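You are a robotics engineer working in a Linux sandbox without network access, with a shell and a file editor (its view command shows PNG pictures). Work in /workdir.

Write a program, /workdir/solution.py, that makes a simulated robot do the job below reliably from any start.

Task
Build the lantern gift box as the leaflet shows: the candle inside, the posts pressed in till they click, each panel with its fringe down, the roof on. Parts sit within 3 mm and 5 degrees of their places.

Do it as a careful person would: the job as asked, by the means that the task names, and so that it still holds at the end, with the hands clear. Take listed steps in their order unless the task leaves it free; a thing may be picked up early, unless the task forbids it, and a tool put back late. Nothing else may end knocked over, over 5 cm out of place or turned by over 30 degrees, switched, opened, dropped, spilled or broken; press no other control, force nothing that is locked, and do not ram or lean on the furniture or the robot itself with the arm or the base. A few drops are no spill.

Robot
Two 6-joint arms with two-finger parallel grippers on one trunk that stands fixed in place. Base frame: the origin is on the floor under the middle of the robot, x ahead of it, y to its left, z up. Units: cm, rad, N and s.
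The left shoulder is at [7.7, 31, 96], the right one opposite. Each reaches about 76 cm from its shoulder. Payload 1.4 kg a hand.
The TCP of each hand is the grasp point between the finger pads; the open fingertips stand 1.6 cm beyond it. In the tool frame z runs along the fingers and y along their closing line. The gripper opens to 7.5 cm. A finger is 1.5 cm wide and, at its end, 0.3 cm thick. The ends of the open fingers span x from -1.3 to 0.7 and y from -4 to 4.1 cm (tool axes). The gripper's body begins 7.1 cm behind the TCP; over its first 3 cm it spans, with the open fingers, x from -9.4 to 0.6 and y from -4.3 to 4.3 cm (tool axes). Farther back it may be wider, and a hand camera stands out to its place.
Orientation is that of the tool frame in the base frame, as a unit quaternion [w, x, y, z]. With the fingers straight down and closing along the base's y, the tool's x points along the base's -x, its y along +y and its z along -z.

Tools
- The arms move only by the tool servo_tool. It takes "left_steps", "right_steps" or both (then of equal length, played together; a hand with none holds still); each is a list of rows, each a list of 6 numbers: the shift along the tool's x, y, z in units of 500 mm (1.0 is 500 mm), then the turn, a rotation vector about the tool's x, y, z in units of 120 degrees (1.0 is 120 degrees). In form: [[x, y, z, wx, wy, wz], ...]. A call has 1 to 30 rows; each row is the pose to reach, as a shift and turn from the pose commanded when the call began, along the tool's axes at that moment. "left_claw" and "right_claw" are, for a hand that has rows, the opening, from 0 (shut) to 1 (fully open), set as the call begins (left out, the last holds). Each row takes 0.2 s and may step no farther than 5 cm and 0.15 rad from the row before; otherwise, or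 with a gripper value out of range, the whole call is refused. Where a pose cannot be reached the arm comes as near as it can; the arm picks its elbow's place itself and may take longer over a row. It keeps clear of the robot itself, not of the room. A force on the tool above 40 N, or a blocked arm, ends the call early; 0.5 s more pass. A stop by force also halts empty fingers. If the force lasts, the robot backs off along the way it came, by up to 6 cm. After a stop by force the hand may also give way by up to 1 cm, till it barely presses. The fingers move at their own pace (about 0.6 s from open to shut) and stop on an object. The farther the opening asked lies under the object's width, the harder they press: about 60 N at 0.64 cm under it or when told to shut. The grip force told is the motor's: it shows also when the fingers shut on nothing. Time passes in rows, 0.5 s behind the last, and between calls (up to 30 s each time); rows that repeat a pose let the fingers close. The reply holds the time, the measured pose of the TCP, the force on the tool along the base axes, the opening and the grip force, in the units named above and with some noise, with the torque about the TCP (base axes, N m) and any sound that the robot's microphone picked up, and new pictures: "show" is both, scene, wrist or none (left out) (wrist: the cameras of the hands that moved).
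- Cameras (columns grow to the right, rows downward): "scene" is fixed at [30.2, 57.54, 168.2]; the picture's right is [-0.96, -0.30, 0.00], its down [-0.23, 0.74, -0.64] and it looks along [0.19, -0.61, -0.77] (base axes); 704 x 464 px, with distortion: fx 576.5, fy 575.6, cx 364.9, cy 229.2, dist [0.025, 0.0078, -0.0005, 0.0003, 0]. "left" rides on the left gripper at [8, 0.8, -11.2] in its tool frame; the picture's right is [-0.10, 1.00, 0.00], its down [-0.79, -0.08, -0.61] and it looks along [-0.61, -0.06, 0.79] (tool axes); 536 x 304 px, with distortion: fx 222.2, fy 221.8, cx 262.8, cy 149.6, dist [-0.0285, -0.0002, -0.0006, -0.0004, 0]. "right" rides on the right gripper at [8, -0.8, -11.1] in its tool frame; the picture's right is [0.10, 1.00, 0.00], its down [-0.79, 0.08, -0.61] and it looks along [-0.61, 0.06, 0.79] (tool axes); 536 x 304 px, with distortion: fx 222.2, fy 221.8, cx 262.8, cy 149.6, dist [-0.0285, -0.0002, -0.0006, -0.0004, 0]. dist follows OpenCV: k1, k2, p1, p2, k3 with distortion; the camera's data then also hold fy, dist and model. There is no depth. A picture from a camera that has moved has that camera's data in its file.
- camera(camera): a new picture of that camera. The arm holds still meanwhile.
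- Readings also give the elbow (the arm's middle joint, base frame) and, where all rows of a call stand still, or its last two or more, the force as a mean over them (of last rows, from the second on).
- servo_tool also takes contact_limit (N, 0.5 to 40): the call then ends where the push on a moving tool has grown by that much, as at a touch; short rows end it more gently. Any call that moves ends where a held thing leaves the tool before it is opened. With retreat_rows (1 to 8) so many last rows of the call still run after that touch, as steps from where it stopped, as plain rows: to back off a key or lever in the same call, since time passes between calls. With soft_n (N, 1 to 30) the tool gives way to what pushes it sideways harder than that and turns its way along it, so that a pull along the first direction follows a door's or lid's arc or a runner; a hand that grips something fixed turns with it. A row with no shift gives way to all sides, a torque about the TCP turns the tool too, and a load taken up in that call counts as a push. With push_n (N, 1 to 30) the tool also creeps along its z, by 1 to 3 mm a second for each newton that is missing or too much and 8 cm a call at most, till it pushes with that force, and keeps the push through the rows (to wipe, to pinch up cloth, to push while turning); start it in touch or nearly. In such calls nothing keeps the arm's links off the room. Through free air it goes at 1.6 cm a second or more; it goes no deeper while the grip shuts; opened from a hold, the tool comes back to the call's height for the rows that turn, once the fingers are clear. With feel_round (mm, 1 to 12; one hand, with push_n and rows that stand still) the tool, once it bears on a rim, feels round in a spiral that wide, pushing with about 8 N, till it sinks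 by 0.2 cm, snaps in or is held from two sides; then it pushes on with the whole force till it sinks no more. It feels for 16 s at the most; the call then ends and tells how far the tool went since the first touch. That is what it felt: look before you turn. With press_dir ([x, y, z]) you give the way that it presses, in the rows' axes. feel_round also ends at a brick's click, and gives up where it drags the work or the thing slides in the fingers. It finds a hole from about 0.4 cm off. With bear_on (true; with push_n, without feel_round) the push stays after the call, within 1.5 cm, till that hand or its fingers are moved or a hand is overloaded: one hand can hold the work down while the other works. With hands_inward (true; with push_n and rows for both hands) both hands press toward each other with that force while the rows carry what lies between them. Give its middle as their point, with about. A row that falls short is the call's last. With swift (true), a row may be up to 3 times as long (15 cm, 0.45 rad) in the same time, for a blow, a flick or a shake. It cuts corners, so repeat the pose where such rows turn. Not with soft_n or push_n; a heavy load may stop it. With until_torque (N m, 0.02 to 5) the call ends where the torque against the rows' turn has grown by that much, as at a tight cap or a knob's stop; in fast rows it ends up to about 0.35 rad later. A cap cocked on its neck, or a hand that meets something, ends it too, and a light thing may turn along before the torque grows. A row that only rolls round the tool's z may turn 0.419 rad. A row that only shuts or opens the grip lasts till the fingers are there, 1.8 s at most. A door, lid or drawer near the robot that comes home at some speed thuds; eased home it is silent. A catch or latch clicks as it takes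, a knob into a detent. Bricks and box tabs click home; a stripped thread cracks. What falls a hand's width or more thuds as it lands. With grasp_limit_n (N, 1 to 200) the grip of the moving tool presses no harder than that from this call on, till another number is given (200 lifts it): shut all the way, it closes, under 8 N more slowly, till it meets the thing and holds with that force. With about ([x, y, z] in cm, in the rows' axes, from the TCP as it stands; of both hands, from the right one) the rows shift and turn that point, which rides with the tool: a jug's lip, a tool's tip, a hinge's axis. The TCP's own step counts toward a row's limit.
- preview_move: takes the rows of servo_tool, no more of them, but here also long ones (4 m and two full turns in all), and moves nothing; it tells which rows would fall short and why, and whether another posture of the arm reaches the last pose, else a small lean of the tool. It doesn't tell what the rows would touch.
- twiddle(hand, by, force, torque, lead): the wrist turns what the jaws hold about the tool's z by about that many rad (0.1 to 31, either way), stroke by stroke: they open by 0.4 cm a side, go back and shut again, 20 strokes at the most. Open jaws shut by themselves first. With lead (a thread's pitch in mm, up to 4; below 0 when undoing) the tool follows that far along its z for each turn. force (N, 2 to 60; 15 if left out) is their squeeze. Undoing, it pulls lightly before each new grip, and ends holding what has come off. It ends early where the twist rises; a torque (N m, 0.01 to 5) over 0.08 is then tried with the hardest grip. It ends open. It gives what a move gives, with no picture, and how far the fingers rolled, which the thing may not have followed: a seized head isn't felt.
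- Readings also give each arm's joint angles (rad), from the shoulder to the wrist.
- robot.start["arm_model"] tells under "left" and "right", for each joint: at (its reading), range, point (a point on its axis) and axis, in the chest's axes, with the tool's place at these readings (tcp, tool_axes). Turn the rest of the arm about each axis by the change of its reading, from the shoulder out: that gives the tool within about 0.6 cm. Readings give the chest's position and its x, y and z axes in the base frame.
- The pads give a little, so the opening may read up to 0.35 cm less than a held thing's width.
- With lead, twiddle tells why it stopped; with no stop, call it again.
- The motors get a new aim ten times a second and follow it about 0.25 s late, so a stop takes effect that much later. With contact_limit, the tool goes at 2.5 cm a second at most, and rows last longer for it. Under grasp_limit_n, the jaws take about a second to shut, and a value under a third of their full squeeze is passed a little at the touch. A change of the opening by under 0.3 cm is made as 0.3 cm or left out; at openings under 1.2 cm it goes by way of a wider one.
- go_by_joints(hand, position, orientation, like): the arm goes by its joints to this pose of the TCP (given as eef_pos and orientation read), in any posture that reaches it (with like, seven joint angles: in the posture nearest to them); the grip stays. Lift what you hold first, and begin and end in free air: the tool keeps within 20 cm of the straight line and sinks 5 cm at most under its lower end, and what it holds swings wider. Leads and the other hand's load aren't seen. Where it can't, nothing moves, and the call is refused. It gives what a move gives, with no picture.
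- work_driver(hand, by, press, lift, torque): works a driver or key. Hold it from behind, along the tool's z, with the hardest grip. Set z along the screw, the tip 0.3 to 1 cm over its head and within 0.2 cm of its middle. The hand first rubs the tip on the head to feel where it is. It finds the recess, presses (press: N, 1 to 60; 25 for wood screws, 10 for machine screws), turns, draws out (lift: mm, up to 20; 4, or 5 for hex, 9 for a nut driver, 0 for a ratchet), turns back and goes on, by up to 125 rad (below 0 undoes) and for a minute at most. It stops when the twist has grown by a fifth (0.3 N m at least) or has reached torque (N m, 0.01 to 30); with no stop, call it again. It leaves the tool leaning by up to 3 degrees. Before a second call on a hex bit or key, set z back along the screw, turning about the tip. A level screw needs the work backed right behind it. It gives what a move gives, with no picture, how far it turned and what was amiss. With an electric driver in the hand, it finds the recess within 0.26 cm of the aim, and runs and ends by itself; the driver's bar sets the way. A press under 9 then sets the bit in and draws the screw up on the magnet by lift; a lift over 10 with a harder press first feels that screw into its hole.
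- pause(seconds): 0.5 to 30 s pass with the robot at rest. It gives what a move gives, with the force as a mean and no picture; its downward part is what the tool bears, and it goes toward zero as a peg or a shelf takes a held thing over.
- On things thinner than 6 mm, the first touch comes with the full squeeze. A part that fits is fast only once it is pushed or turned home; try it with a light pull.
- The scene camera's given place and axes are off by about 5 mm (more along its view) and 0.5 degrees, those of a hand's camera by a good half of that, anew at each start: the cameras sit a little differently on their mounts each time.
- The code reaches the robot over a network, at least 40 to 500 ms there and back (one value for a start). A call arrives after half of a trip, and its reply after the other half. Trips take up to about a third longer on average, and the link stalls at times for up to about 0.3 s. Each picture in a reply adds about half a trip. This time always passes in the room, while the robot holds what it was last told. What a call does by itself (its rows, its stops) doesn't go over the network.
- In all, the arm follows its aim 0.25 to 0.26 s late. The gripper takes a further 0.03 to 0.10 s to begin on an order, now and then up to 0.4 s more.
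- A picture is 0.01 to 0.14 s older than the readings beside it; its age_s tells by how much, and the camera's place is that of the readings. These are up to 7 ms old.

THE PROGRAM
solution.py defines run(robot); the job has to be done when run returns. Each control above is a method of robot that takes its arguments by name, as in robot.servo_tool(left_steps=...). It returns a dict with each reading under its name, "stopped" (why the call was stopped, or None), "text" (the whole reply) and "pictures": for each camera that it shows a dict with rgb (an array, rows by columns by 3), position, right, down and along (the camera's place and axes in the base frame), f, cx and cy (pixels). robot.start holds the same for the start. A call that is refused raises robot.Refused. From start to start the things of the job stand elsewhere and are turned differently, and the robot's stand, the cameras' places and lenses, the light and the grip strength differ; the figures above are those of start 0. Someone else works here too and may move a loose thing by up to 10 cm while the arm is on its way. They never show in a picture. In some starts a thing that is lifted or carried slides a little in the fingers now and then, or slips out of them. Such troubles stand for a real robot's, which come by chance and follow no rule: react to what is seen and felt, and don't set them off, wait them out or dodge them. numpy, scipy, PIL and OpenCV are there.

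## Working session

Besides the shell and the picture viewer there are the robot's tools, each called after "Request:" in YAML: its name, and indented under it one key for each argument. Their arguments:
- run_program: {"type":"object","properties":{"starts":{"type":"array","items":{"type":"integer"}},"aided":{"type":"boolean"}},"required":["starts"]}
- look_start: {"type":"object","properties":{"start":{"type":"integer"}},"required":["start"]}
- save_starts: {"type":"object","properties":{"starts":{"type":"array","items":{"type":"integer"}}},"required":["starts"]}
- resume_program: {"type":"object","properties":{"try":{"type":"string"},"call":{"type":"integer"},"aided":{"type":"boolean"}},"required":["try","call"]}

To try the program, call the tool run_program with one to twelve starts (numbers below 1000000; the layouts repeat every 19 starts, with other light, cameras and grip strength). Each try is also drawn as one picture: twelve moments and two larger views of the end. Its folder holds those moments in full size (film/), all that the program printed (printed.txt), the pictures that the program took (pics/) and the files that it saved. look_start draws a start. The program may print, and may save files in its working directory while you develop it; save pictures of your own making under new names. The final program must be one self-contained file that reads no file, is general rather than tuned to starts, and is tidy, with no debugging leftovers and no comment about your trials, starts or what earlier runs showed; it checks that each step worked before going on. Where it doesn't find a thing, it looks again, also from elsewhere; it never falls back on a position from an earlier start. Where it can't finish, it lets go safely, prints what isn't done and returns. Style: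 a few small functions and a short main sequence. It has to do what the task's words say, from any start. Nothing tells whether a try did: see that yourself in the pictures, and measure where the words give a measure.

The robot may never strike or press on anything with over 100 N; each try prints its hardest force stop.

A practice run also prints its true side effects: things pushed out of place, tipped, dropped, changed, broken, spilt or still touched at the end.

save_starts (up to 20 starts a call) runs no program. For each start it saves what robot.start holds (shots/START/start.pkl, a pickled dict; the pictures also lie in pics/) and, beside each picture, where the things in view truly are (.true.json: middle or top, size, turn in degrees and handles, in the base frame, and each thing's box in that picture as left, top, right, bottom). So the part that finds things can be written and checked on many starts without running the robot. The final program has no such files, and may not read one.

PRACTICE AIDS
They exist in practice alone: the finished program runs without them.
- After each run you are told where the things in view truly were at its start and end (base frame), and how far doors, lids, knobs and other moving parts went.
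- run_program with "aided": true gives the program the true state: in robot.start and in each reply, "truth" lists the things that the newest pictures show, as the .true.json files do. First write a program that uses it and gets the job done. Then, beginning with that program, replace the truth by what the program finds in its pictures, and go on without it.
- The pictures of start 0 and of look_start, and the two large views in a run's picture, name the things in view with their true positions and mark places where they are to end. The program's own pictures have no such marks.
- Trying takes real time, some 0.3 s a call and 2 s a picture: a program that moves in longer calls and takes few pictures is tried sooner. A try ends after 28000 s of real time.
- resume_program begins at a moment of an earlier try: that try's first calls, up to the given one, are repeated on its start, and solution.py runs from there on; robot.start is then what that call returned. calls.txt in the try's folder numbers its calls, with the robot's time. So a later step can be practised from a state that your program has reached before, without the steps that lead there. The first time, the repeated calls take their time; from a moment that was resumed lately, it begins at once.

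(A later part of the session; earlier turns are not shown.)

Request:
run_program:
  starts: [0]
  aided: true

```text
start 0: the program ran to its end; ended at 103 s after 69 calls; force stops 0; side effects: ln panel0 is still touched; picture: runs/002_start0/film.png
truly, at the start (base frame, cm): lantern base middle [44.3, 1.0, 75.2], turned -176.0 degrees; battery candle middle [67.0, 26.8, 76.8], turned -160.0 degrees; lantern panel middle [46.0, 23.7, 79.6], turned -121.0 degrees; lantern panel middle [49.2, 21.8, 79.6], turned -121.0 degrees; lantern panel middle [52.3, 19.8, 79.6], turned -121.0 degrees; lantern panel middle [55.5, 17.9, 79.6], turned -121.0 degrees; lantern roof middle [55.3, -38.9, 77.5], turned 16.0 degrees; lantern post middle [48.0, -12.9, 80.5], turned -98.0 degrees; lantern post middle [53.5, -13.7, 80.5], turned -98.0 degrees; lantern post middle [47.2, -18.5, 80.5], turned -98.0 degrees; lantern post middle [52.7, -19.3, 80.5], turned -98.0 degrees; panel rack middle [50.8, 20.8, 75.2], turned -121.0 degrees; yellow gift soap middle [49.0, 71.5, 75.6], turned 0.0 degrees
truly, at the end (base frame, cm): lantern base middle [44.3, 1.0, 75.2], turned -176.0 degrees; battery candle middle [67.0, 26.8, 76.8], turned -160.0 degrees; lantern panel middle [46.0, 23.7, 79.6], turned -121.0 degrees; lantern panel middle [49.2, 21.8, 79.6], turned -121.0 degrees; lantern panel middle [52.3, 19.8, 79.6], turned -121.0 degrees; lantern panel middle [55.5, 17.9, 79.6], turned -121.0 degrees; lantern roof middle [55.3, -38.9, 77.5], turned 16.0 degrees; lantern post middle [48.0, -12.9, 80.5], turned -98.0 degrees; lantern post middle [53.5, -13.7, 80.5], turned -98.0 degrees; lantern post middle [47.2, -18.5, 80.5], turned -98.0 degrees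; lantern post middle [52.7, -19.3, 80.5], turned -98.0 degrees; panel rack middle [50.8, 20.8, 75.2], turned -121.0 degrees; post stand middle [50.3, -16.1, 75.1], turned -98.0 degrees
11 -0.11 -0.11] F [-0.1, 0.5, 1.1] w 7.5 None 60.9
step right cmd [44.3  1.  90.4] err [ -5.93 -14.33  -0.03] [ 0.11 -0.11  0.  ] F [-0.2, 0.1, -0.1] w 7.5 None 62.0
step right cmd [44.3  1.  90.3] err [ -5.91 -14.36   0.08] [ 0.11 -0.11 -0.11] F [-0.1, 0.9, 0.3] w 7.5 None 63.2
step right cmd [44.3  1.  90.2] err [ -5.98 -14.34   0.02] [ 0.11 -0.11 -0.11] F [0.5, 0.4, 0.8] w 7.5 None 64.3
step right cmd [44.3  1.  90.1] err [ -5.97 -14.29   0.1 ] [ 0.23 -0.23  0.  ] F [2.9, 1.8, 0.1] w 7.5 None 65.5
step right cmd [44.3  1.  90. ] err [ -5.91 -14.4    0.14] [ 0.23 -0.23 -0.11] F [1.4, 0.5, 1.0] w 7.5 None 66.6
baserot right cmd [44.3  1.  92. ] err [ -5.9  -14.56  -0.16] [-0.18 -0.19 -0.34] F [-2.6, -1.8, -1.7] w 7.5 None 68.8
baserot right cmd [44.3  1.  92. ] err [ -5.92 -14.4   -0.13] [-0.08 -0.22  0.48] F [3.6, 0.1, 1.2] w 7.5 None 72.5
 right cmd [44.3  1.  98. ] err [ -5.8  -14.53  -0.04] [ 0.11 -0.57 -0.11] F [-2.0, -0.9, -1.5] w 7.5 None 74.9
posts98 right cmd [ 50.35 -16.1   98.  ] err [ -6.05 -14.45   0.05] [-0.04 -0.57 -0.02] F [-2.2, 0.7, -1.8] w 7.5 None 77.3
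posts91 right cmd [ 50.35 -16.1   91.  ] err [ -5.75 -14.45   0.35] [-0.17 -0.79 -0.15] F [0.2, -0.2, 0.7] w 7.5 None 79.1
 right cmd [ 50.35 -16.1   98.  ] err [ -6.12 -14.5   -0.03] [-0.13 -0.22  0.09] F [-3.1, -0.2, -0.7] w 7.5 None 80.9
roof98 right cmd [ 55.3 -38.9  98. ] err [-10.52   5.41   0.  ] [-0.11 -1.03 -7.11] F [-0.7, 0.0, 0.3] w 7.5 None 82.3
roof87 right cmd [ 55.3 -38.9  87. ] err [-10.27   5.37   0.09] [-0.11 -1.03 -7.  ] F [0.8, 0.2, 0.3] w 7.5 None 84.4
 right cmd [ 55.3 -38.9  98. ] err [-10.49   5.54  -0.15] [-0.11 -0.69 -6.88] F [-2.8, 0.8, -0.1] w 7.5 None 86.4
rack98 left cmd [50.75 20.8  98.  ] err [-5.9   5.89 -0.39] [ 0.   -0.34  0.11] F [2.6, -0.8, 1.4] w 7.5 None 89.3
rack90 left cmd [50.75 20.8  90.  ] err [-5.64  5.87 -0.28] [ 0.   -0.69  0.11] F [0.6, -0.5, 0.9] w 7.5 None 91.2
rack98 left cmd [50.75 20.8  98.  ] err [-5.8   5.84 -0.82] [ 0.2   0.11 -0.18] F [0.1, 0.1, 0.4] w 7.5 None 94.2
rack90 left cmd [50.75 20.8  90.  ] err [-5.69  5.85 -0.27] [ 0.24 -0.65 -0.18] F [0.3, -0.8, 1.0] w 7.5 None 96.0
 left cmd [50.75 20.8  98.  ] err [-5.74  6.   -0.49] [ 0.11 -0.23  0.23] F [-5.5, 0.7, -1.8] w 7.5 None 99.1
candle98 left cmd [67.  26.8 98. ] err [-21.82   0.07  -0.57] [ 0.23 -0.34  0.  ] F [-5.9, 0.9, -2.4] w 7.5 None 100.2
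candle86 left cmd [67.  26.8 86. ] err [-2.144e+01  2.000e-02  9.000e-02] [ 0.   -0.92 -0.11] F [-1.7, 0.7, 3.3] w 7.5 None 102.2
```

```bash
cd /workdir; ls -R | grep -v shots | head -80
```

```text
.:
pics
runs
solution.py
start0
tab.py
v

./pics:

./runs:
002_start0

./runs/002_start0:
calls.txt
film
film.png
log.pkl
pics
printed.txt
solution.py

./runs/002_start0/film:
00_0s.png
01_11s.png
02_17s.png
03_29s.png
04_41s.png
05_47s.png
06_59s.png
07_64s.png
08_79s.png
09_91s.png
10_99s.png
11_103s.png

./runs/002_start0/pics:
000_left.json
000_left.png
000_right.json
000_right.png
000_scene.json
000_scene.png
001_right.json
001_right.png
002_right.json
002_right.png
004_right.json
004_right.png
005_right.json
005_right.png
065_right.json
065_right.png
066_right.json
066_right.png
069_right.json
069_right.png
070_right.json
070_right.png
073_right.json
073_right.png
074_right.json
074_right.png
077_left.json
077_left.png
078_left.json
078_left.png
080_left.json
080_left.png
081_left.json
081_left.png
084_left.json
084_left.png
085_left.json
085_left.png
085_scene.json
085_scene.png

0
```

```bash
cd /workdir; tail -n +2 runs/002_start0/printed.txt | cut -c1-260 | head -75; head -12 runs/002_start0/calls.txt | cut -c1-300
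```

```text
base100 right cmd [ 44.3   1.  100. ] err [ -6.16 -14.5   -0.1 ] [ 0.34 -0.34  0.  ] F [-1.2, -0.1, -0.3] w 7.5 None 3.4
clock: 3.4
left_eef_pos: [27.34, 44.83, 96.12]
left_orientation: [-0.001, -0.001, 1.0, 0.007]
left_ft_force: [0.1, -0.2, -0.6]
left_wrist_torque: [0.0, 0.03, 0.01]
left_width: 7.5
left_grip_force: 0.1
left_joint angles: [-0.517, 0.094, 0.0, 1.801, 1.241, 1.583, -0.513]
left_elbow: [9.9, 32.2, 122.3]
right_eef_pos: [38.14, -13.5, 99.9]
right_orientation: [0.003, 0.0, 1.0, 0.003]
right_ft_force: [-1.2, -0.1, -0.3]
right_wrist_torque: [0.01, 0.04, 0.01]
right_width: 7.5
right_grip_force: 0.0
right_joint angles: [0.424, 0.525, 0.0, 1.082, 1.529, 1.569, 0.422]
right_elbow: [19.89, -23.69, 118.81]
right hand out of reach, approached as far as the arm can: row 13 (row 13: joint 4 at its end (1 is at the shoulder); short by 1.0 cm and 0.0 rad)
right joints allow a turn about the tool's z of: [1.571, -2.618]
chest position: [0.01, -0.01, 96.0]
chest axes: [[1.0, 0.0, 0.0], [0.0, 1.0, 0.0], [0.0, 0.0, 1.0]]
dict_keys(['stopped', 'text', 'clock', 'left_eef_pos', 'left_orientation', 'left_ft_force', 'left_wrist_torque', 'left_width', 'left_grip_force', 'left_joint angles', 'left_elbow', 'right_eef_pos', 'right_orientation', 'right_ft_force', 'right_wrist_torque', '
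base92 right cmd [44.3  1.  92. ] err [ -5.82 -14.34   0.14] [ 0.46 -0.69 -0.11] F [2.2, 0.8, 0.6] w 7.5 None 5.2
base86 right cmd [44.3  1.  86. ] err [ -5.8  -14.34   0.07] [ 0.34 -0.46 -0.23] F [0.1, 0.7, 0.6] w 7.5 None 6.8
base81 right cmd [44.3  1.  81. ] err [ -5.7  -14.31   0.17] [ 0.34 -0.34 -0.11] F [0.2, 0.7, 0.3] w 7.5 None 8.4
up right cmd [44.3  1.  90. ] err [ -5.88 -14.38  -0.08] [0.11 0.11 0.  ] F [-0.3, 0.1, -0.7] w 7.5 None 10.2
step right cmd [44.4  1.  90. ] err [-5.860e+00 -1.438e+01 -1.000e-02] [ 0.23  0.   -0.11] F [-0.5, -1.7, -0.8] w 7.5 None 11.4
step right cmd [44.5  1.  90. ] err [-5.940e+00 -1.439e+01 -1.000e-02] [ 0.23  0.   -0.11] F [-0.8, 0.3, 0.8] w 7.5 None 12.5
step right cmd [44.6  1.  90. ] err [ -5.95 -14.34   0.05] [ 0.23 -0.23 -0.11] F [-1.6, -0.6, 0.4] w 7.5 None 13.7
step right cmd [44.7  1.  90. ] err [ -5.92 -14.3    0.03] [ 0.34 -0.23 -0.11] F [-1.4, 0.5, 0.2] w 7.5 None 14.9
step right cmd [44.8  1.  90. ] err [ -5.96 -14.36   0.12] [ 0.34 -0.34 -0.11] F [-0.6, -0.6, -0.9] w 7.5 None 16.0
step right cmd [44.9  1.  90. ] err [ -5.95 -14.28   0.2 ] [ 0.34 -0.34 -0.11] F [-2.5, -1.2, -0.1] w 7.5 None 17.2
step right cmd [45.  1. 90.] err [ -6.04 -14.27   0.15] [ 0.34 -0.23 -0.11] F [-2.8, -2.8, -0.9] w 7.5 None 18.3
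step right cmd [45.1  1.  90. ] err [ -5.97 -14.28   0.14] [ 0.34 -0.34 -0.11] F [-1.1, 0.2, 0.1] w 7.5 None 19.5
step right cmd [45.  1. 90.] err [ -5.84 -14.26   0.13] [ 0.34 -0.34 -0.11] F [0.2, 0.5, 0.8] w 7.5 None 20.7
step right cmd [44.9  1.  90. ] err [ -5.77 -14.26   0.12] [ 0.34 -0.34 -0.11] F [2.0, 0.2, 1.0] w 7.5 None 21.8
step right cmd [44.8  1.  90. ] err [ -5.93 -14.23  -0.06] [0.23 0.   0.  ] F [2.4, 1.2, -0.8] w 7.5 None 23.1
step right cmd [44.7  1.  90. ] err [ -5.91 -14.32  -0.13] [0.11 0.11 0.  ] F [2.0, 0.2, 0.2] w 7.5 None 24.2
step right cmd [44.6  1.  90. ] err [ -5.85 -14.33  -0.17] [0.11 0.11 0.  ] F [1.6, 0.7, 0.1] w 7.5 None 25.4
step right cmd [44.5  1.  90. ] err [ -5.88 -14.41  -0.2 ] [0.11 0.23 0.  ] F [0.6, 0.9, 0.3] w 7.5 None 26.6
step right cmd [44.4  1.  90. ] err [ -5.81 -14.42  -0.14] [0.11 0.11 0.  ] F [0.2, 0.8, -0.4] w 7.5 None 27.8
step right cmd [44.3  1.  90. ] err [ -5.82 -14.41  -0.16] [ 0.11  0.11 -0.11] F [4.4, 1.6, 0.2] w 7.5 None 29.0
step right cmd [44.3  1.1 90. ] err [ -5.91 -14.43  -0.16] [ 0.11  0.11 -0.11] F [-1.4, -0.6, -2.3] w 7.5 None 30.2
step right cmd [44.3  1.2 90. ] err [ -5.9  -14.55  -0.17] [ 0.11  0.11 -0.11] F [-0.1, -1.0, -0.8] w 7.5 None 31.4
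step right cmd [44.3  1.3 90. ] err [ -5.95 -14.53  -0.16] [0.11 0.11 0.  ] F [-0.1, -0.4, -0.3] w 7.5 None 32.5
step right cmd [44.3  1.4 90. ] err [ -5.84 -14.55  -0.03] [ 0.23 -0.11  0.  ] F [-0.4, 0.5, -0.2] w 7.5 None 33.7
step right cmd [44.3  1.5 90. ] err [ -5.85 -14.5    0.02] [ 0.23 -0.23  0.  ] F [-0.8, 0.4, -0.6] w 7.5 None 34.9
step right cmd [44.3  1.6 90. ] err [ -5.85 -14.6    0.02] [ 0.23 -0.23  0.  ] F [0.3, -0.6, 0.1] w 7.5 None 36.1
step right cmd [44.3  1.7 90. ] err [ -5.85 -14.58   0.09] [ 0.34 -0.34  0.  ] F [-1.3, -0.5, -0.7] w 7.5 None 37.2
step right cmd [44.3  1.8 90. ] err [ -5.81 -14.51   0.07] [ 0.34 -0.34  0.  ] F [-1.7, -1.3, -0.9] w 7.5 None 38.4
step right cmd [44.3  1.7 90. ] err [ -5.8  -14.43   0.08] [ 0.34 -0.34 -0.11] F [-0.2, -0.6, 0.1] w 7.5 None 39.6
step right cmd [44.3  1.6 90. ] err [ -5.79 -14.34   0.07] [ 0.34 -0.34 -0.11] F [0.5, 0.1, 0.3] w 7.5 None 40.8
step right cmd [44.3  1.5 90. ] err [-5.860e+00 -1.433e+01 -1.000e-02] [ 0.23 -0.23 -0.11] F [0.3, 1.1, 0.7] w 7.5 None 42.0
step right cmd [44.3  1.4 90. ] err [ -5.82 -14.31  -0.02] [ 0.23 -0.23 -0.23] F [0.3, 0.0, -0.2] w 7.5 None 43.2
step right cmd [44.3  1.3 90. ] err [ -5.93 -14.31  -0.1 ] [ 0.11  0.   -0.11] F [1.2, -0.4, 0.1] w 7.5 None 44.4
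step right cmd [44.3  1.2 90. ] err [ -5.89 -14.28  -0.12] [ 0.11  0.   -0.11] F [1.7, -0.6, 0.0] w 7.5 None 45.6
step right cmd [44.3  1.1 90. ] err [ -5.88 -14.39  -0.15] [ 0.11  0.11 -0.11] F [1.8, 1.1, 0.0] w 7.5 None 46.7
step right cmd [44.3  1.  90. ] err [ -5.89 -14.29  -0.15] [ 0.    0.11 -0.11] F [1.3, 0.6, -0.6] w 7.5 None 47.9
step right cmd [44.3  1.  90.1] err [ -5.89 -14.29  -0.25] [ 0.    0.11 -0.11] F [1.3, 0.3, 0.2] w 7.5 None 49.1
step right cmd [44.3  1.  90.2] err [ -5.9  -14.29  -0.21] [ 0.11  0.   -0.11] F [-1.4, -0.4, -0.2] w 7.5 None 50.3
step right cmd [44.3  1.  90.3] err [ -5.89 -14.34  -0.3 ] [ 0.11  0.   -0.11] F [0.8, 1.4, 0.7] w 7.5 None 51.4
step right cmd [44.3  1.  90.4] err [ -5.87 -14.35  -0.26] [ 0.11  0.11 -0.11] F [0.1, 0.5, -1.3] w 7.5 None 52.6
step right cmd [44.3  1.  90.5] err [ -5.94 -14.26  -0.27] [0.   0.23 0.  ] F [-1.1, -0.2, -1.7] w 7.5 None 53.8
step right cmd [44.3  1.  90.6] err [ -5.95 -14.36  -0.33] [ 0.    0.23 -0.11] F [-0.2, 0.1, -0.7] w 7.5 None 55.0
step right cmd [44.3  1.  90.7] err [ -5.92 -14.41  -0.24] [ 0.    0.11 -0.11] F [2.0, 1.2, 0.0] w 7.5 None 56.1
step right cmd [44.3  1.  90.8] err [ -5.94 -14.35  -0.26] [ 0.    0.23 -0.11] F [-0.5, 0.3, -0.8] w 7.5 None 57.3
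step right cmd [44.3  1.  90.7] err [ -5.93 -14.35  -0.15] [ 0.11  0.   -0.11] F [1.3, 0.5, 0.3] w 7.5 None 58.5
step right cmd [44.3  1.  90.6] err [ -5.96 -14.33  -0.11] [0.11 0.   0.  ] F [1.0, 0.5, 0.0] w 7.5 None 59.7
step right cmd [44.3  1.  90.5] err [ -5.91 -14.35  -0.04] [ 0.11 -0.11 -0.11] F [-0.1, 0.5, 1.1] w 7.5 None 60.9
step right cmd [44.3  1.  90.4] err [ -5.93 -14.33  -0.03] [ 0.11 -0.11  0.  ] F [-0.2, 0.1, -0.1] w 7.5 None 62.0
step right cmd [44.3  1.  90.3] err [ -5.91 -14.36   0.08] [ 0.11 -0.11 -0.11] F [-0.1, 0.9, 0.3] w 7.5 None 63.2
step right cmd [44.3  1.  90.2] err [ -5.98 -14.34   0.02] [ 0.11 -0.11 -0.11] F [0.5, 0.4, 0.8] w 7.5 None 64.3
step right cmd [44.3  1.  90.1] err [ -5.97 -14.29   0.1 ] [ 0.23 -0.23  0.  ] F [2.9, 1.8, 0.1] w 7.5 None 65.5
step right cmd [44.3  1.  90. ] err [ -5.91 -14.4    0.14] [ 0.23 -0.23 -0.11] F [1.4, 0.5, 1.0] w 7.5 None 66.6
1 3.4 s servo_tool
2 5.2 s servo_tool
3 6.8 s servo_tool
4 8.4 s servo_tool
5 10.2 s servo_tool
6 11.4 s servo_tool
7 12.5 s servo_tool
8 13.7 s servo_tool
9 14.9 s servo_tool
10 16.0 s servo_tool
11 17.2 s servo_tool
12 18.3 s servo_tool
```

View /workdir/runs/002_start0/film.png

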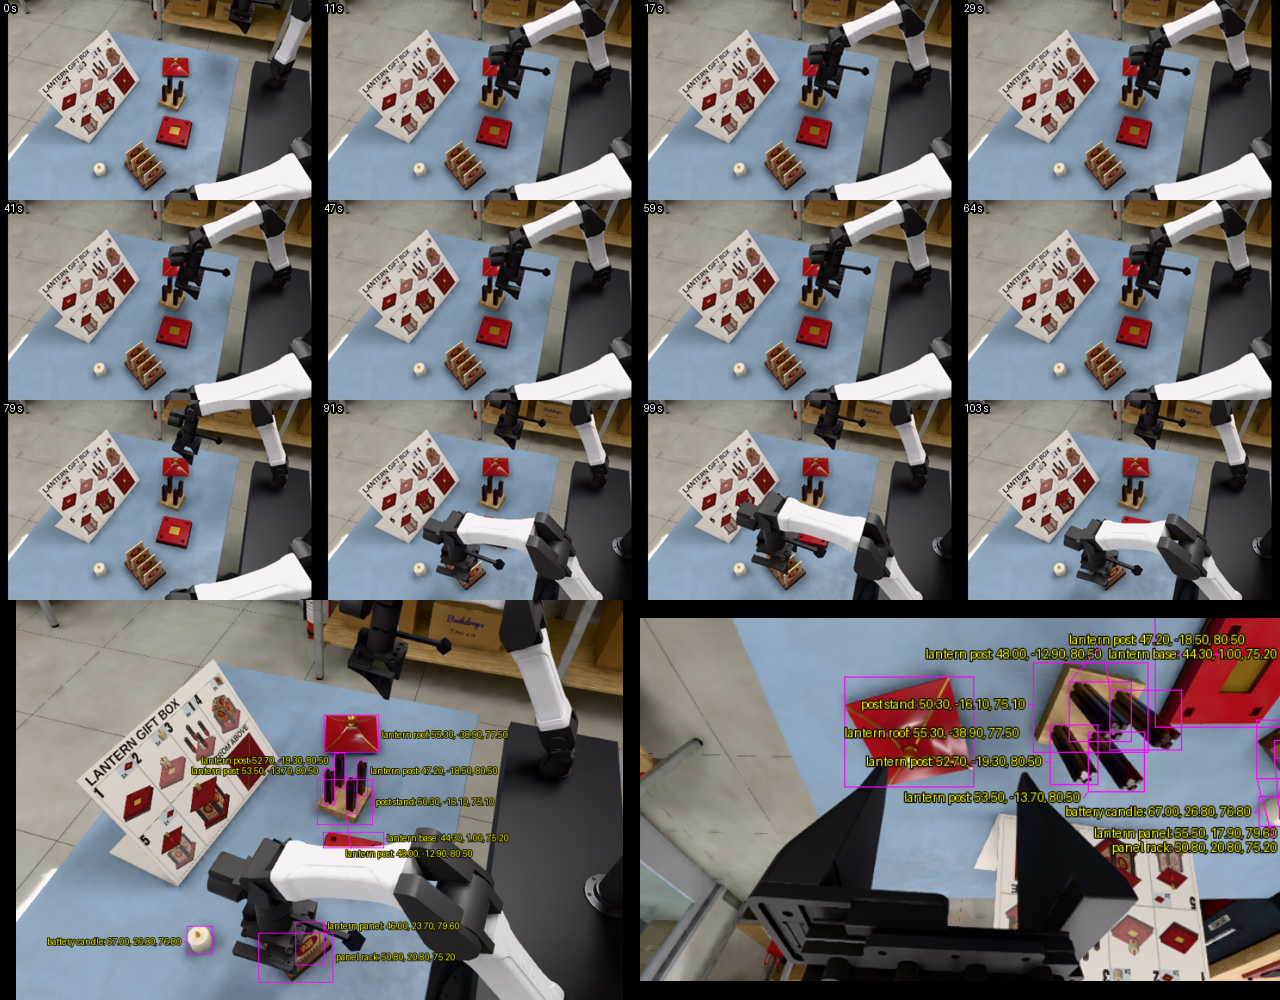

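```bash
cd /workdir; cat > kin.py <<'E'
import numpy as np,pickle
from scipy.spatial.transform import Rotation as Rot
def rot(w):
    w=np.asarray(w,float);a=np.linalg.norm(w)
    if a<1e-12: return np.eye(3)
    k=w/a;K=np.array([[0,-k[2],k[1]],[k[2],0,-k[0]],[-k[1],k[0],0]])
    return np.eye(3)+np.sin(a)*K+(1-np.cos(a))*K@K
J=[0,1,3,4,5,6]
class Kin:
    def __init__(s,m,chest=(0,0,96)):
        s.at=np.array(m['at'])[J];s.lo,s.hi=np.array(m['range'])[J].T
        s.pt=np.array(m['point'])[J]+chest;s.ax=np.array(m['axis'])[J];s.ax/=np.linalg.norm(s.ax,axis=1)[:,None]
        s.p0=np.array(m['tcp'])+chest;s.R0=Rot.from_matrix(np.array(m['tool_axes']).T).as_matrix()
    def fk(s,q):
        R=np.eye(3);t=np.zeros(3);P=[];A=[]
        for i in range(6):
            P.append(R@s.pt[i]+t);A.append(R@s.ax[i])
            Ri=rot(s.ax[i]*(q[i]-s.at[i]));t=t+R@(s.pt[i]-Ri@s.pt[i]);R=R@Ri
        return R@s.p0+t,R@s.R0,np.array(P),np.array(A)
    def ik(s,p,R,q=None,n=40):
        q=s.at.copy() if q is None else q.copy()
        for _ in range(n):
            pp,RR,P,A=s.fk(q)
            e=np.r_[p-pp,20*Rot.from_matrix(R@RR.T).as_rotvec()]
            if np.linalg.norm(e)<.01:break
            Jm=np.vstack([np.cross(A,pp-P).T,20*A.T])
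            dq=np.linalg.solve(Jm.T@Jm+np.eye(6)*1,Jm.T@e);dq*=min(1,.4/abs(dq).max())
            q=np.clip(q+dq,s.lo,s.hi)
        return q,np.linalg.norm(e)
E
python3 - <<'E'
from kin import *
d=pickle.load(open('shots/0/start.pkl','rb'))
np.set_printoptions(precision=3,suppress=True,linewidth=150)
for side in ('left','right'):
    K=Kin(d['arm_model'][side])
    for q in ([0,0,np.pi/2,np.pi/2,np.pi/2,0],):
        p,R,P,A=K.fk(np.array(q));print(p,R,P,A,sep='\n')
L=pickle.load(open('runs/002_start0/log.pkl','rb'))
for tag,side,p,R,r in L[::6]:
    K=Kin(d['arm_model'][side]);pp,RR,_,_=K.fk(np.array(r[side+'_joint angles'])[J]);q=r[side+'_orientation']
    print(pp-r[side+'_eef_pos'],np.degrees((Rot.from_matrix(RR)*Rot.from_quat([*q[1:],q[0]]).inv()).as_rotvec()))
print(L[0][4].keys()); print({k:v for k,v in L[0][4]['pictures']['right'].items() if k!='rgb'})
for l in L: 
    if l[0] in('roof98','rack98','candle98'): print([x for x in l[4]['text'].split('\n') if 'reach' in x or 'allow' in x])
print([t for t in L[-3][4]['truth'] if 'stand' in t['name']],[t for l in L for t in l[4].get('truth',[]) if 'stand' in t['name']][:1])
E
```

```text
[ 28.1    29.993 104.368]
[[-1.  0. -0.]
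 [ 0.  1. -0.]
 [ 0. -0. -1.]]
[[  6.     30.     91.91 ]
 [  7.997  29.994  96.   ]
 [  7.998  29.994 122.398]
 [ 32.495  29.995 128.4  ]
 [ 36.454  29.997 121.003]
 [ 32.5    30.003 117.469]]
[[ 0.  0. -1.]
 [ 0.  1.  0.]
 [ 0.  1.  0.]
 [ 0.  1. -0.]
 [ 1. -0.  0.]
 [-0.  0.  1.]]
[ 28.104 -29.999 104.373]
[[-1.  0. -0.]
 [ 0.  1.  0.]
 [ 0.  0. -1.]]
[[  6.    -30.     91.91 ]
 [  8.006 -29.999  96.   ]
 [  8.001 -30.003 122.4  ]
 [ 32.501 -29.998 128.401]
 [ 36.454 -30.002 121.004]
 [ 32.506 -29.998 117.47 ]]
[[ 0.  0.  1.]
 [-0.  1.  0.]
 [-0.  1. -0.]
 [-0.  1.  0.]
 [-1. -0.  0.]
 [-0.  0. -1.]]
[-0.03   0.007  0.011] [-0.116  0.095  0.114]
[-0.019  0.02  -0.029] [-0.119  0.013 -0.001]
[ 0.02  -0.032 -0.012] [-0.116  0.095 -0.116]
[-0.049  0.    -0.039] [-0.121  0.045 -0.001]
[-0.02  -0.007 -0.009] [-0.119  0.128 -0.001]
[ 0.022 -0.008  0.045] [-0.04  -0.057 -0.001]
[-0.023  0.029 -0.001] [ 0.039  0.055 -0.001]
[0.028 0.006 0.01 ] [ 0.016 -0.007 -0.001]
[-0.023  0.042 -0.067] [ 0.019  0.075 -0.001]
[ 0.011 -0.025  0.003] [-0.005  0.086 -0.198]
[ 0.022 -0.014  0.008] [-0.038  0.03  -0.055]
[ 0.014 -0.035  0.045] [ 0.042 -0.104 -0.005]
dict_keys(['stopped', 'text', 'clock', 'left_eef_pos', 'left_orientation', 'left_ft_force', 'left_wrist_torque', 'left_width', 'left_grip_force', 'left_joint angles', 'left_elbow', 'right_eef_pos', 'right_orientation', 'right_ft_force', 'right_wrist_torque', 'right_width', 'right_grip_force', 'right_joint angles', 'right_elbow', 'right hand out of reach, approached as far as the arm can', "right joints allow a turn about the tool's z of", 'chest position', 'chest axes', 'truth', 'pictures'])
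{'position': array([ 30.06, -14.48, 110.96]), 'right': array([-0.1  ,  0.995,  0.004]), 'down': array([0.784, 0.077, 0.616]), 'along': array([ 0.613,  0.065, -0.787]), 'f': 222.2, 'cx': 262.8, 'cy': 149.6, 'fy': 221.8, 'dist': array([-0.029, -0.   , -0.001, -0.   ,  0.   ]), 'model': 'radial', 'age_s': 0.135}
['right hand out of reach, approached as far as the arm can: row 2 (row 2: joint 4 at its end (1 is at the shoulder); short by 3.0 cm and 0.017 rad)', "right joints allow a turn about the tool's z of: [2.094, -2.094]"]
['left hand out of reach, approached as far as the arm can: row 10 (row 10: joint 4 at its end (1 is at the shoulder); short by 2.7 cm and 0.0 rad)', "left joints allow a turn about the tool's z of: [2.094, -1.92]"]
["left joints allow a turn about the tool's z of: [3.142, -1.047]"]
['left hand out of reach, approached as far as the arm can: row 1 (row 1: joint 4 at its end (1 is at the shoulder); short by 2.6 cm and 0.0 rad)', "left joints allow a turn about the tool's z of: [2.094, -1.92]"]
[{'name': 'post stand', 'centre': [50.3, -16.1, 75.1], 'size': [10.0, 10.0, 2.2], 'yaw': -98.0, 'tilt': 0, 'foot_top_z': [74.0, 76.2]}] [{'name': 'post stand', 'centre': [50.3, -16.1, 75.1], 'size': [10.0, 10.0, 2.2], 'yaw': -98.0, 'tilt': 0, 'foot_top_z': [74.0, 76.2]}]
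```

```bash
cd /workdir; cat > sheet.py <<'E'
import cv2,numpy as np,sys
def sheet(ims,out,cols=2,fx=1.3):
    ims=[cv2.resize(cv2.imread(i) if isinstance(i,str) else i,None,fx=fx,fy=fx,interpolation=cv2.INTER_CUBIC) for i in ims]
    h=max(i.shape[0] for i in ims);w=max(i.shape[1] for i in ims)
    ims=[np.pad(i,((0,h-i.shape[0]+2),(0,w-i.shape[1]+2),(0,0))) for i in ims]
    while len(ims)%cols: ims.append(ims[0]*0)
    cv2.imwrite(out,np.vstack([np.hstack(ims[j:j+cols]) for j in range(0,len(ims),cols)]))
if __name__=='__main__': sheet(sys.argv[4:],sys.argv[1],int(sys.argv[2]),float(sys.argv[3]))
E
cd runs/002_start0/pics; python3 ../../../sheet.py /workdir/v/a.png 2 1.4 005_right.png 074_right.png 078_left.png 081_left.png 085_left.png 070_right.png
```

```text
(no output)
```

View /workdir/v/a.png

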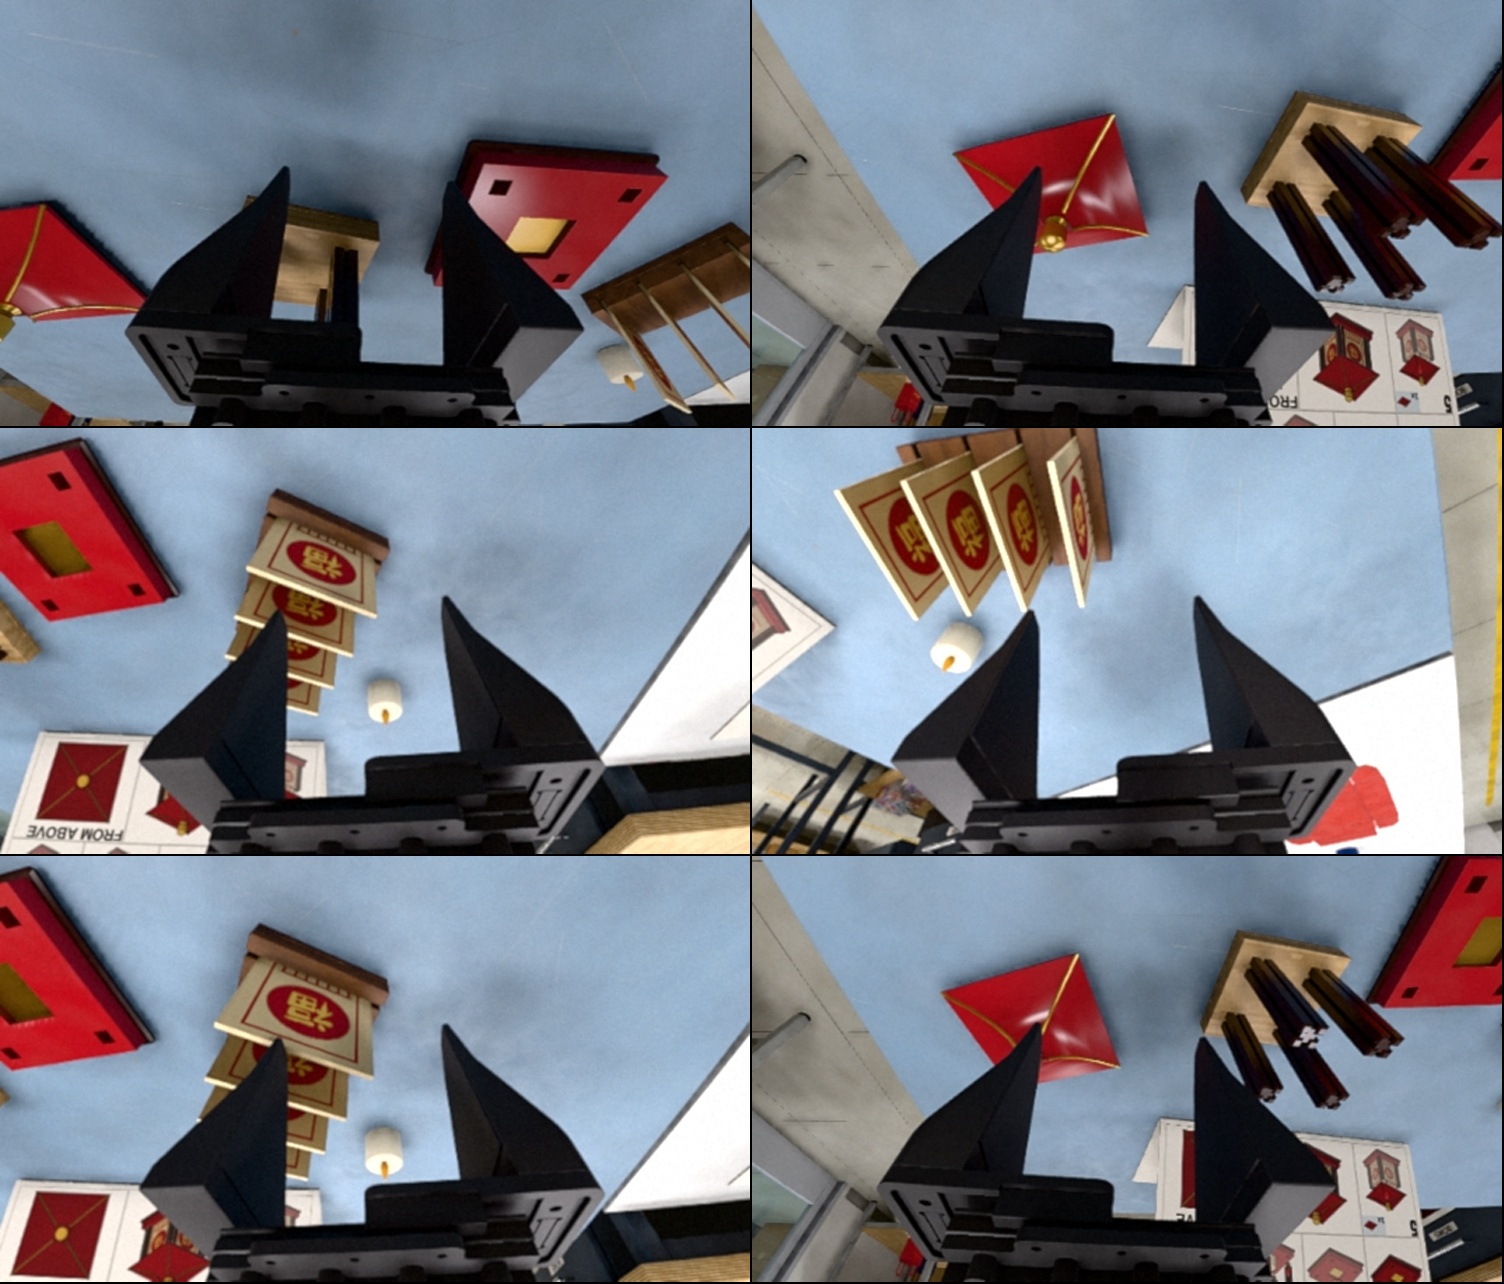

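```bash
cd /workdir; cat > reach.py <<'E'
from kin import *
DOWN=np.diag([-1.,1,-1])
def ori(psi,th,roll=0): return rot([0,0,psi])@rot([0,-th,0])@rot([roll,0,0])@DOWN
def ik(p,R,y0=30):
    W=p-4.4*R[:,0]-16.63*R[:,2]-[6,y0,96]
    a=np.arctan2(W[1],W[0]);Rl=rot([0,0,-a])@R;z=Rl[:,2]
    q5=np.arcsin(z[1]);ph=np.arctan2(z[0],-z[2])
    r=np.hypot(W[0],W[1])-2-7.4*np.sin(ph);h=W[2]+7.4*np.cos(ph)
    D=np.hypot(r,h);l1,l2=26.4,25.22
    if D>l1+l2-.01:return None
    e=np.arccos((D*D-l1*l1-l2*l2)/(2*l1*l2));q2=np.arctan2(r,h)-np.arctan2(l2*np.sin(e),l1+l2*np.cos(e))
    q3=e+np.arctan2(6,24.5);q4=np.pi-ph-q2-q3
    M=(rot([0,-ph,0])@rot([q5,0,0])@DOWN).T@Rl;q6=np.arctan2(M[1,0],M[0,0])
    return np.array([a,q2,q3,q4,q5,q6])
def margin(p,R,y0=30):
    q=ik(p,R,y0)
    if q is None:return -1
    return min(1.536-abs(q[3]),1.536-abs(q[4]),2.059-abs(q[5]),q[2]-.5,2.059-q[1],3.05-q[2])
if __name__=='__main__':
    print(ik(np.array([27.34, 44.82, 96.12]),DOWN))
    for z in (76,83,88,96):
        print('z',z,' heading 0 30 45 60 75 90 110')
        for th in (0,10,20,30,40,50,60):
            o=[]
            for psi in (0,30,45,60,75,90,110):
                rs=[r for r in range(20,80) if margin(np.array([6.+r,30,z]),ori(np.radians(psi),np.radians(th)))>.04]
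                o.append(f'{min(rs)}-{max(rs)}' if rs else '  -  ')
            print('  th',th,*o)
E
python3 reach.py
```

```text
[0.52240343 0.09754692 1.79775891 1.24628682 0.         0.52240343]
z 76  heading 0 30 45 60 75 90 110
  th 0 20-48 20-49 20-49 20-50 20-51 20-52 20-54
  th 10 20-52 20-52 20-52 20-52 20-52 20-52 20-52
  th 20 20-56 20-56 20-55 20-54 20-53 20-52 20-51
  th 30 20-61 20-60 20-58 20-56 20-54 20-52   -  
  th 40 24-65 22-63 20-61 20-58 20-55 20-51   -  
  th 50 28-68 25-66 20-63 20-60 20-55 33-50   -  
  th 60 33-71 27-69 20-66 20-61 25-55   -     -  
z 83  heading 0 30 45 60 75 90 110
  th 0 20-47 20-47 20-48 20-49 20-50 20-51 20-53
  th 10 20-51 20-51 20-51 20-51 20-51 20-51 20-51
  th 20 20-55 20-55 20-54 20-53 20-52 20-51 20-49
  th 30 20-60 20-59 20-57 20-55 20-53 20-51   -  
  th 40 20-64 20-62 20-60 20-57 20-54 20-50   -  
  th 50 26-68 21-66 20-63 20-59 20-54 33-48   -  
  th 60 30-71 26-69 20-66 20-61 25-54   -     -  
z 88  heading 0 30 45 60 75 90 110
  th 0 20-46 20-46 20-47 20-48 20-49 20-50 20-51
  th 10 20-50 20-50 20-50 20-50 20-50 20-50 20-49
  th 20 20-54 20-53 20-53 20-52 20-51 20-49 20-46
  th 30 20-58 20-57 20-56 20-54 20-52 20-49   -  
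  th 40 20-63 20-61 20-59 20-56 20-52 20-48   -  
  th 50 20-67 20-65 20-62 20-58 20-53 33-45   -  
  th 60 27-71 20-68 20-65 20-60 25-53   -     -  
z 96  heading 0 30 45 60 75 90 110
  th 0 20-39 20-40 20-41 20-41 20-42 20-44 20-45
  th 10 20-46 20-46 20-46 20-45 20-44 20-43 20-42
  th 20 20-51 20-50 20-49 20-48 20-46 20-43 20-37
  th 30 20-55 20-54 20-53 20-51 20-47 20-41   -  
  th 40 20-60 20-58 20-56 20-53 20-49 20-39   -  
  th 50 20-65 20-62 20-59 20-55 20-50   -     -  
  th 60 20-69 20-66 20-63 20-58 25-50   -     -  
```

```bash
cd /workdir; cat > dev.py <<'E'
import numpy as np,pickle,cv2,json
from kin import *
from sheet import sheet
np.set_printoptions(precision=2,suppress=True,linewidth=160)
def proj(c,P):
    X=(np.asarray(P,float)-c['position'])@np.array([c['right'],c['down'],c['along']]).T
    x=X[...,:2]/X[...,2:];r2=(x*x).sum(-1,keepdims=True);k=c.get('dist',np.zeros(5))
    x=x*(1+k[0]*r2+k[1]*r2*r2)
    return x*[c['f'],c.get('fy',c['f'])]+[c['cx'],c['cy']]
def unproj(c,uv,z):
    K=np.array([[c['f'],0,c['cx']],[0,c.get('fy',c['f']),c['cy']],[0,0,1]])
    x=cv2.undistortPoints(np.array(uv,float).reshape(-1,1,2),K,np.array(c.get('dist',np.zeros(5))))[:,0]
    d=np.c_[x,np.ones(len(x))]@np.array([c['right'],c['down'],c['along']])
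    return c['position']+d*((z-c['position'][2])/d[:,2])[:,None]
def boxedges(t):
    s=np.array(t['size'])/2;R=rot([0,0,np.radians(t['yaw'])])
    V=np.array([[a,b,c] for a in(-1,1) for b in(-1,1) for c in(-1,1)])*s@R.T+t['centre']
    return [(V[i],V[j]) for i in range(8) for j in range(i) if bin(i^j).count('1')==1]
def draw(c,things,fx=1):
    im=cv2.resize(c['rgb'][...,::-1].copy(),None,fx=fx,fy=fx,interpolation=cv2.INTER_CUBIC)
    for t in things:
        for a,b in boxedges(t):
            P=np.linspace(a,b,6)
            if ((P-c['position'])@c['along']).min()<2:continue
            u=(proj(c,P)+.5)*fx-.5
            if abs(u).max()<3000: cv2.polylines(im,[(u*16).astype(np.int32)],False,(0,255,0),1,cv2.LINE_AA,4)
    return im
def truth(i):
    T={}
    for c in ('scene','left','right'):
        for t in json.load(open(f'/workdir/shots/{i}/pics/000_{c}.true.json'))['things']: T[(t['name'],tuple(t['centre']))]=t
    return list(T.values())
def start(i): return pickle.load(open(f'/workdir/shots/{i}/start.pkl','rb'))
E
python3 - <<'E'
from dev import *
L=pickle.load(open('runs/002_start0/log.pkl','rb'))
ims=[draw(l[4]['pictures'][l[1]],truth(0),1.3) for l in L if l[0] in('base81','roof87','rack90','base100')]
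sheet(ims[:4],'v/a.png',2,1)
# top-down maps
ims=[]
for i in list(range(19)):
    c=start(i)['pictures']['scene']
    X,Y=np.meshgrid(np.arange(100,10,-.4),np.arange(70,-70,-.4),indexing='ij')
    u=proj(c,np.dstack([X,Y,X*0+74])).astype(np.float32)
    im=cv2.remap(c['rgb'][...,::-1].copy(),u[...,0],u[...,1],cv2.INTER_LINEAR)
    for x in(20,30): cv2.line(im,(0,int((100-x)/.4)),(400,int((100-x)/.4)),(0,255,0),1)
    cv2.line(im,(175,0),(175,400),(0,255,0),1);cv2.putText(im,str(i),(5,20),0,.7,(255,0,255),2)
    ims.append(im)
sheet(ims,'v/b.png',4,1)
E
```

```text
(no output)
```

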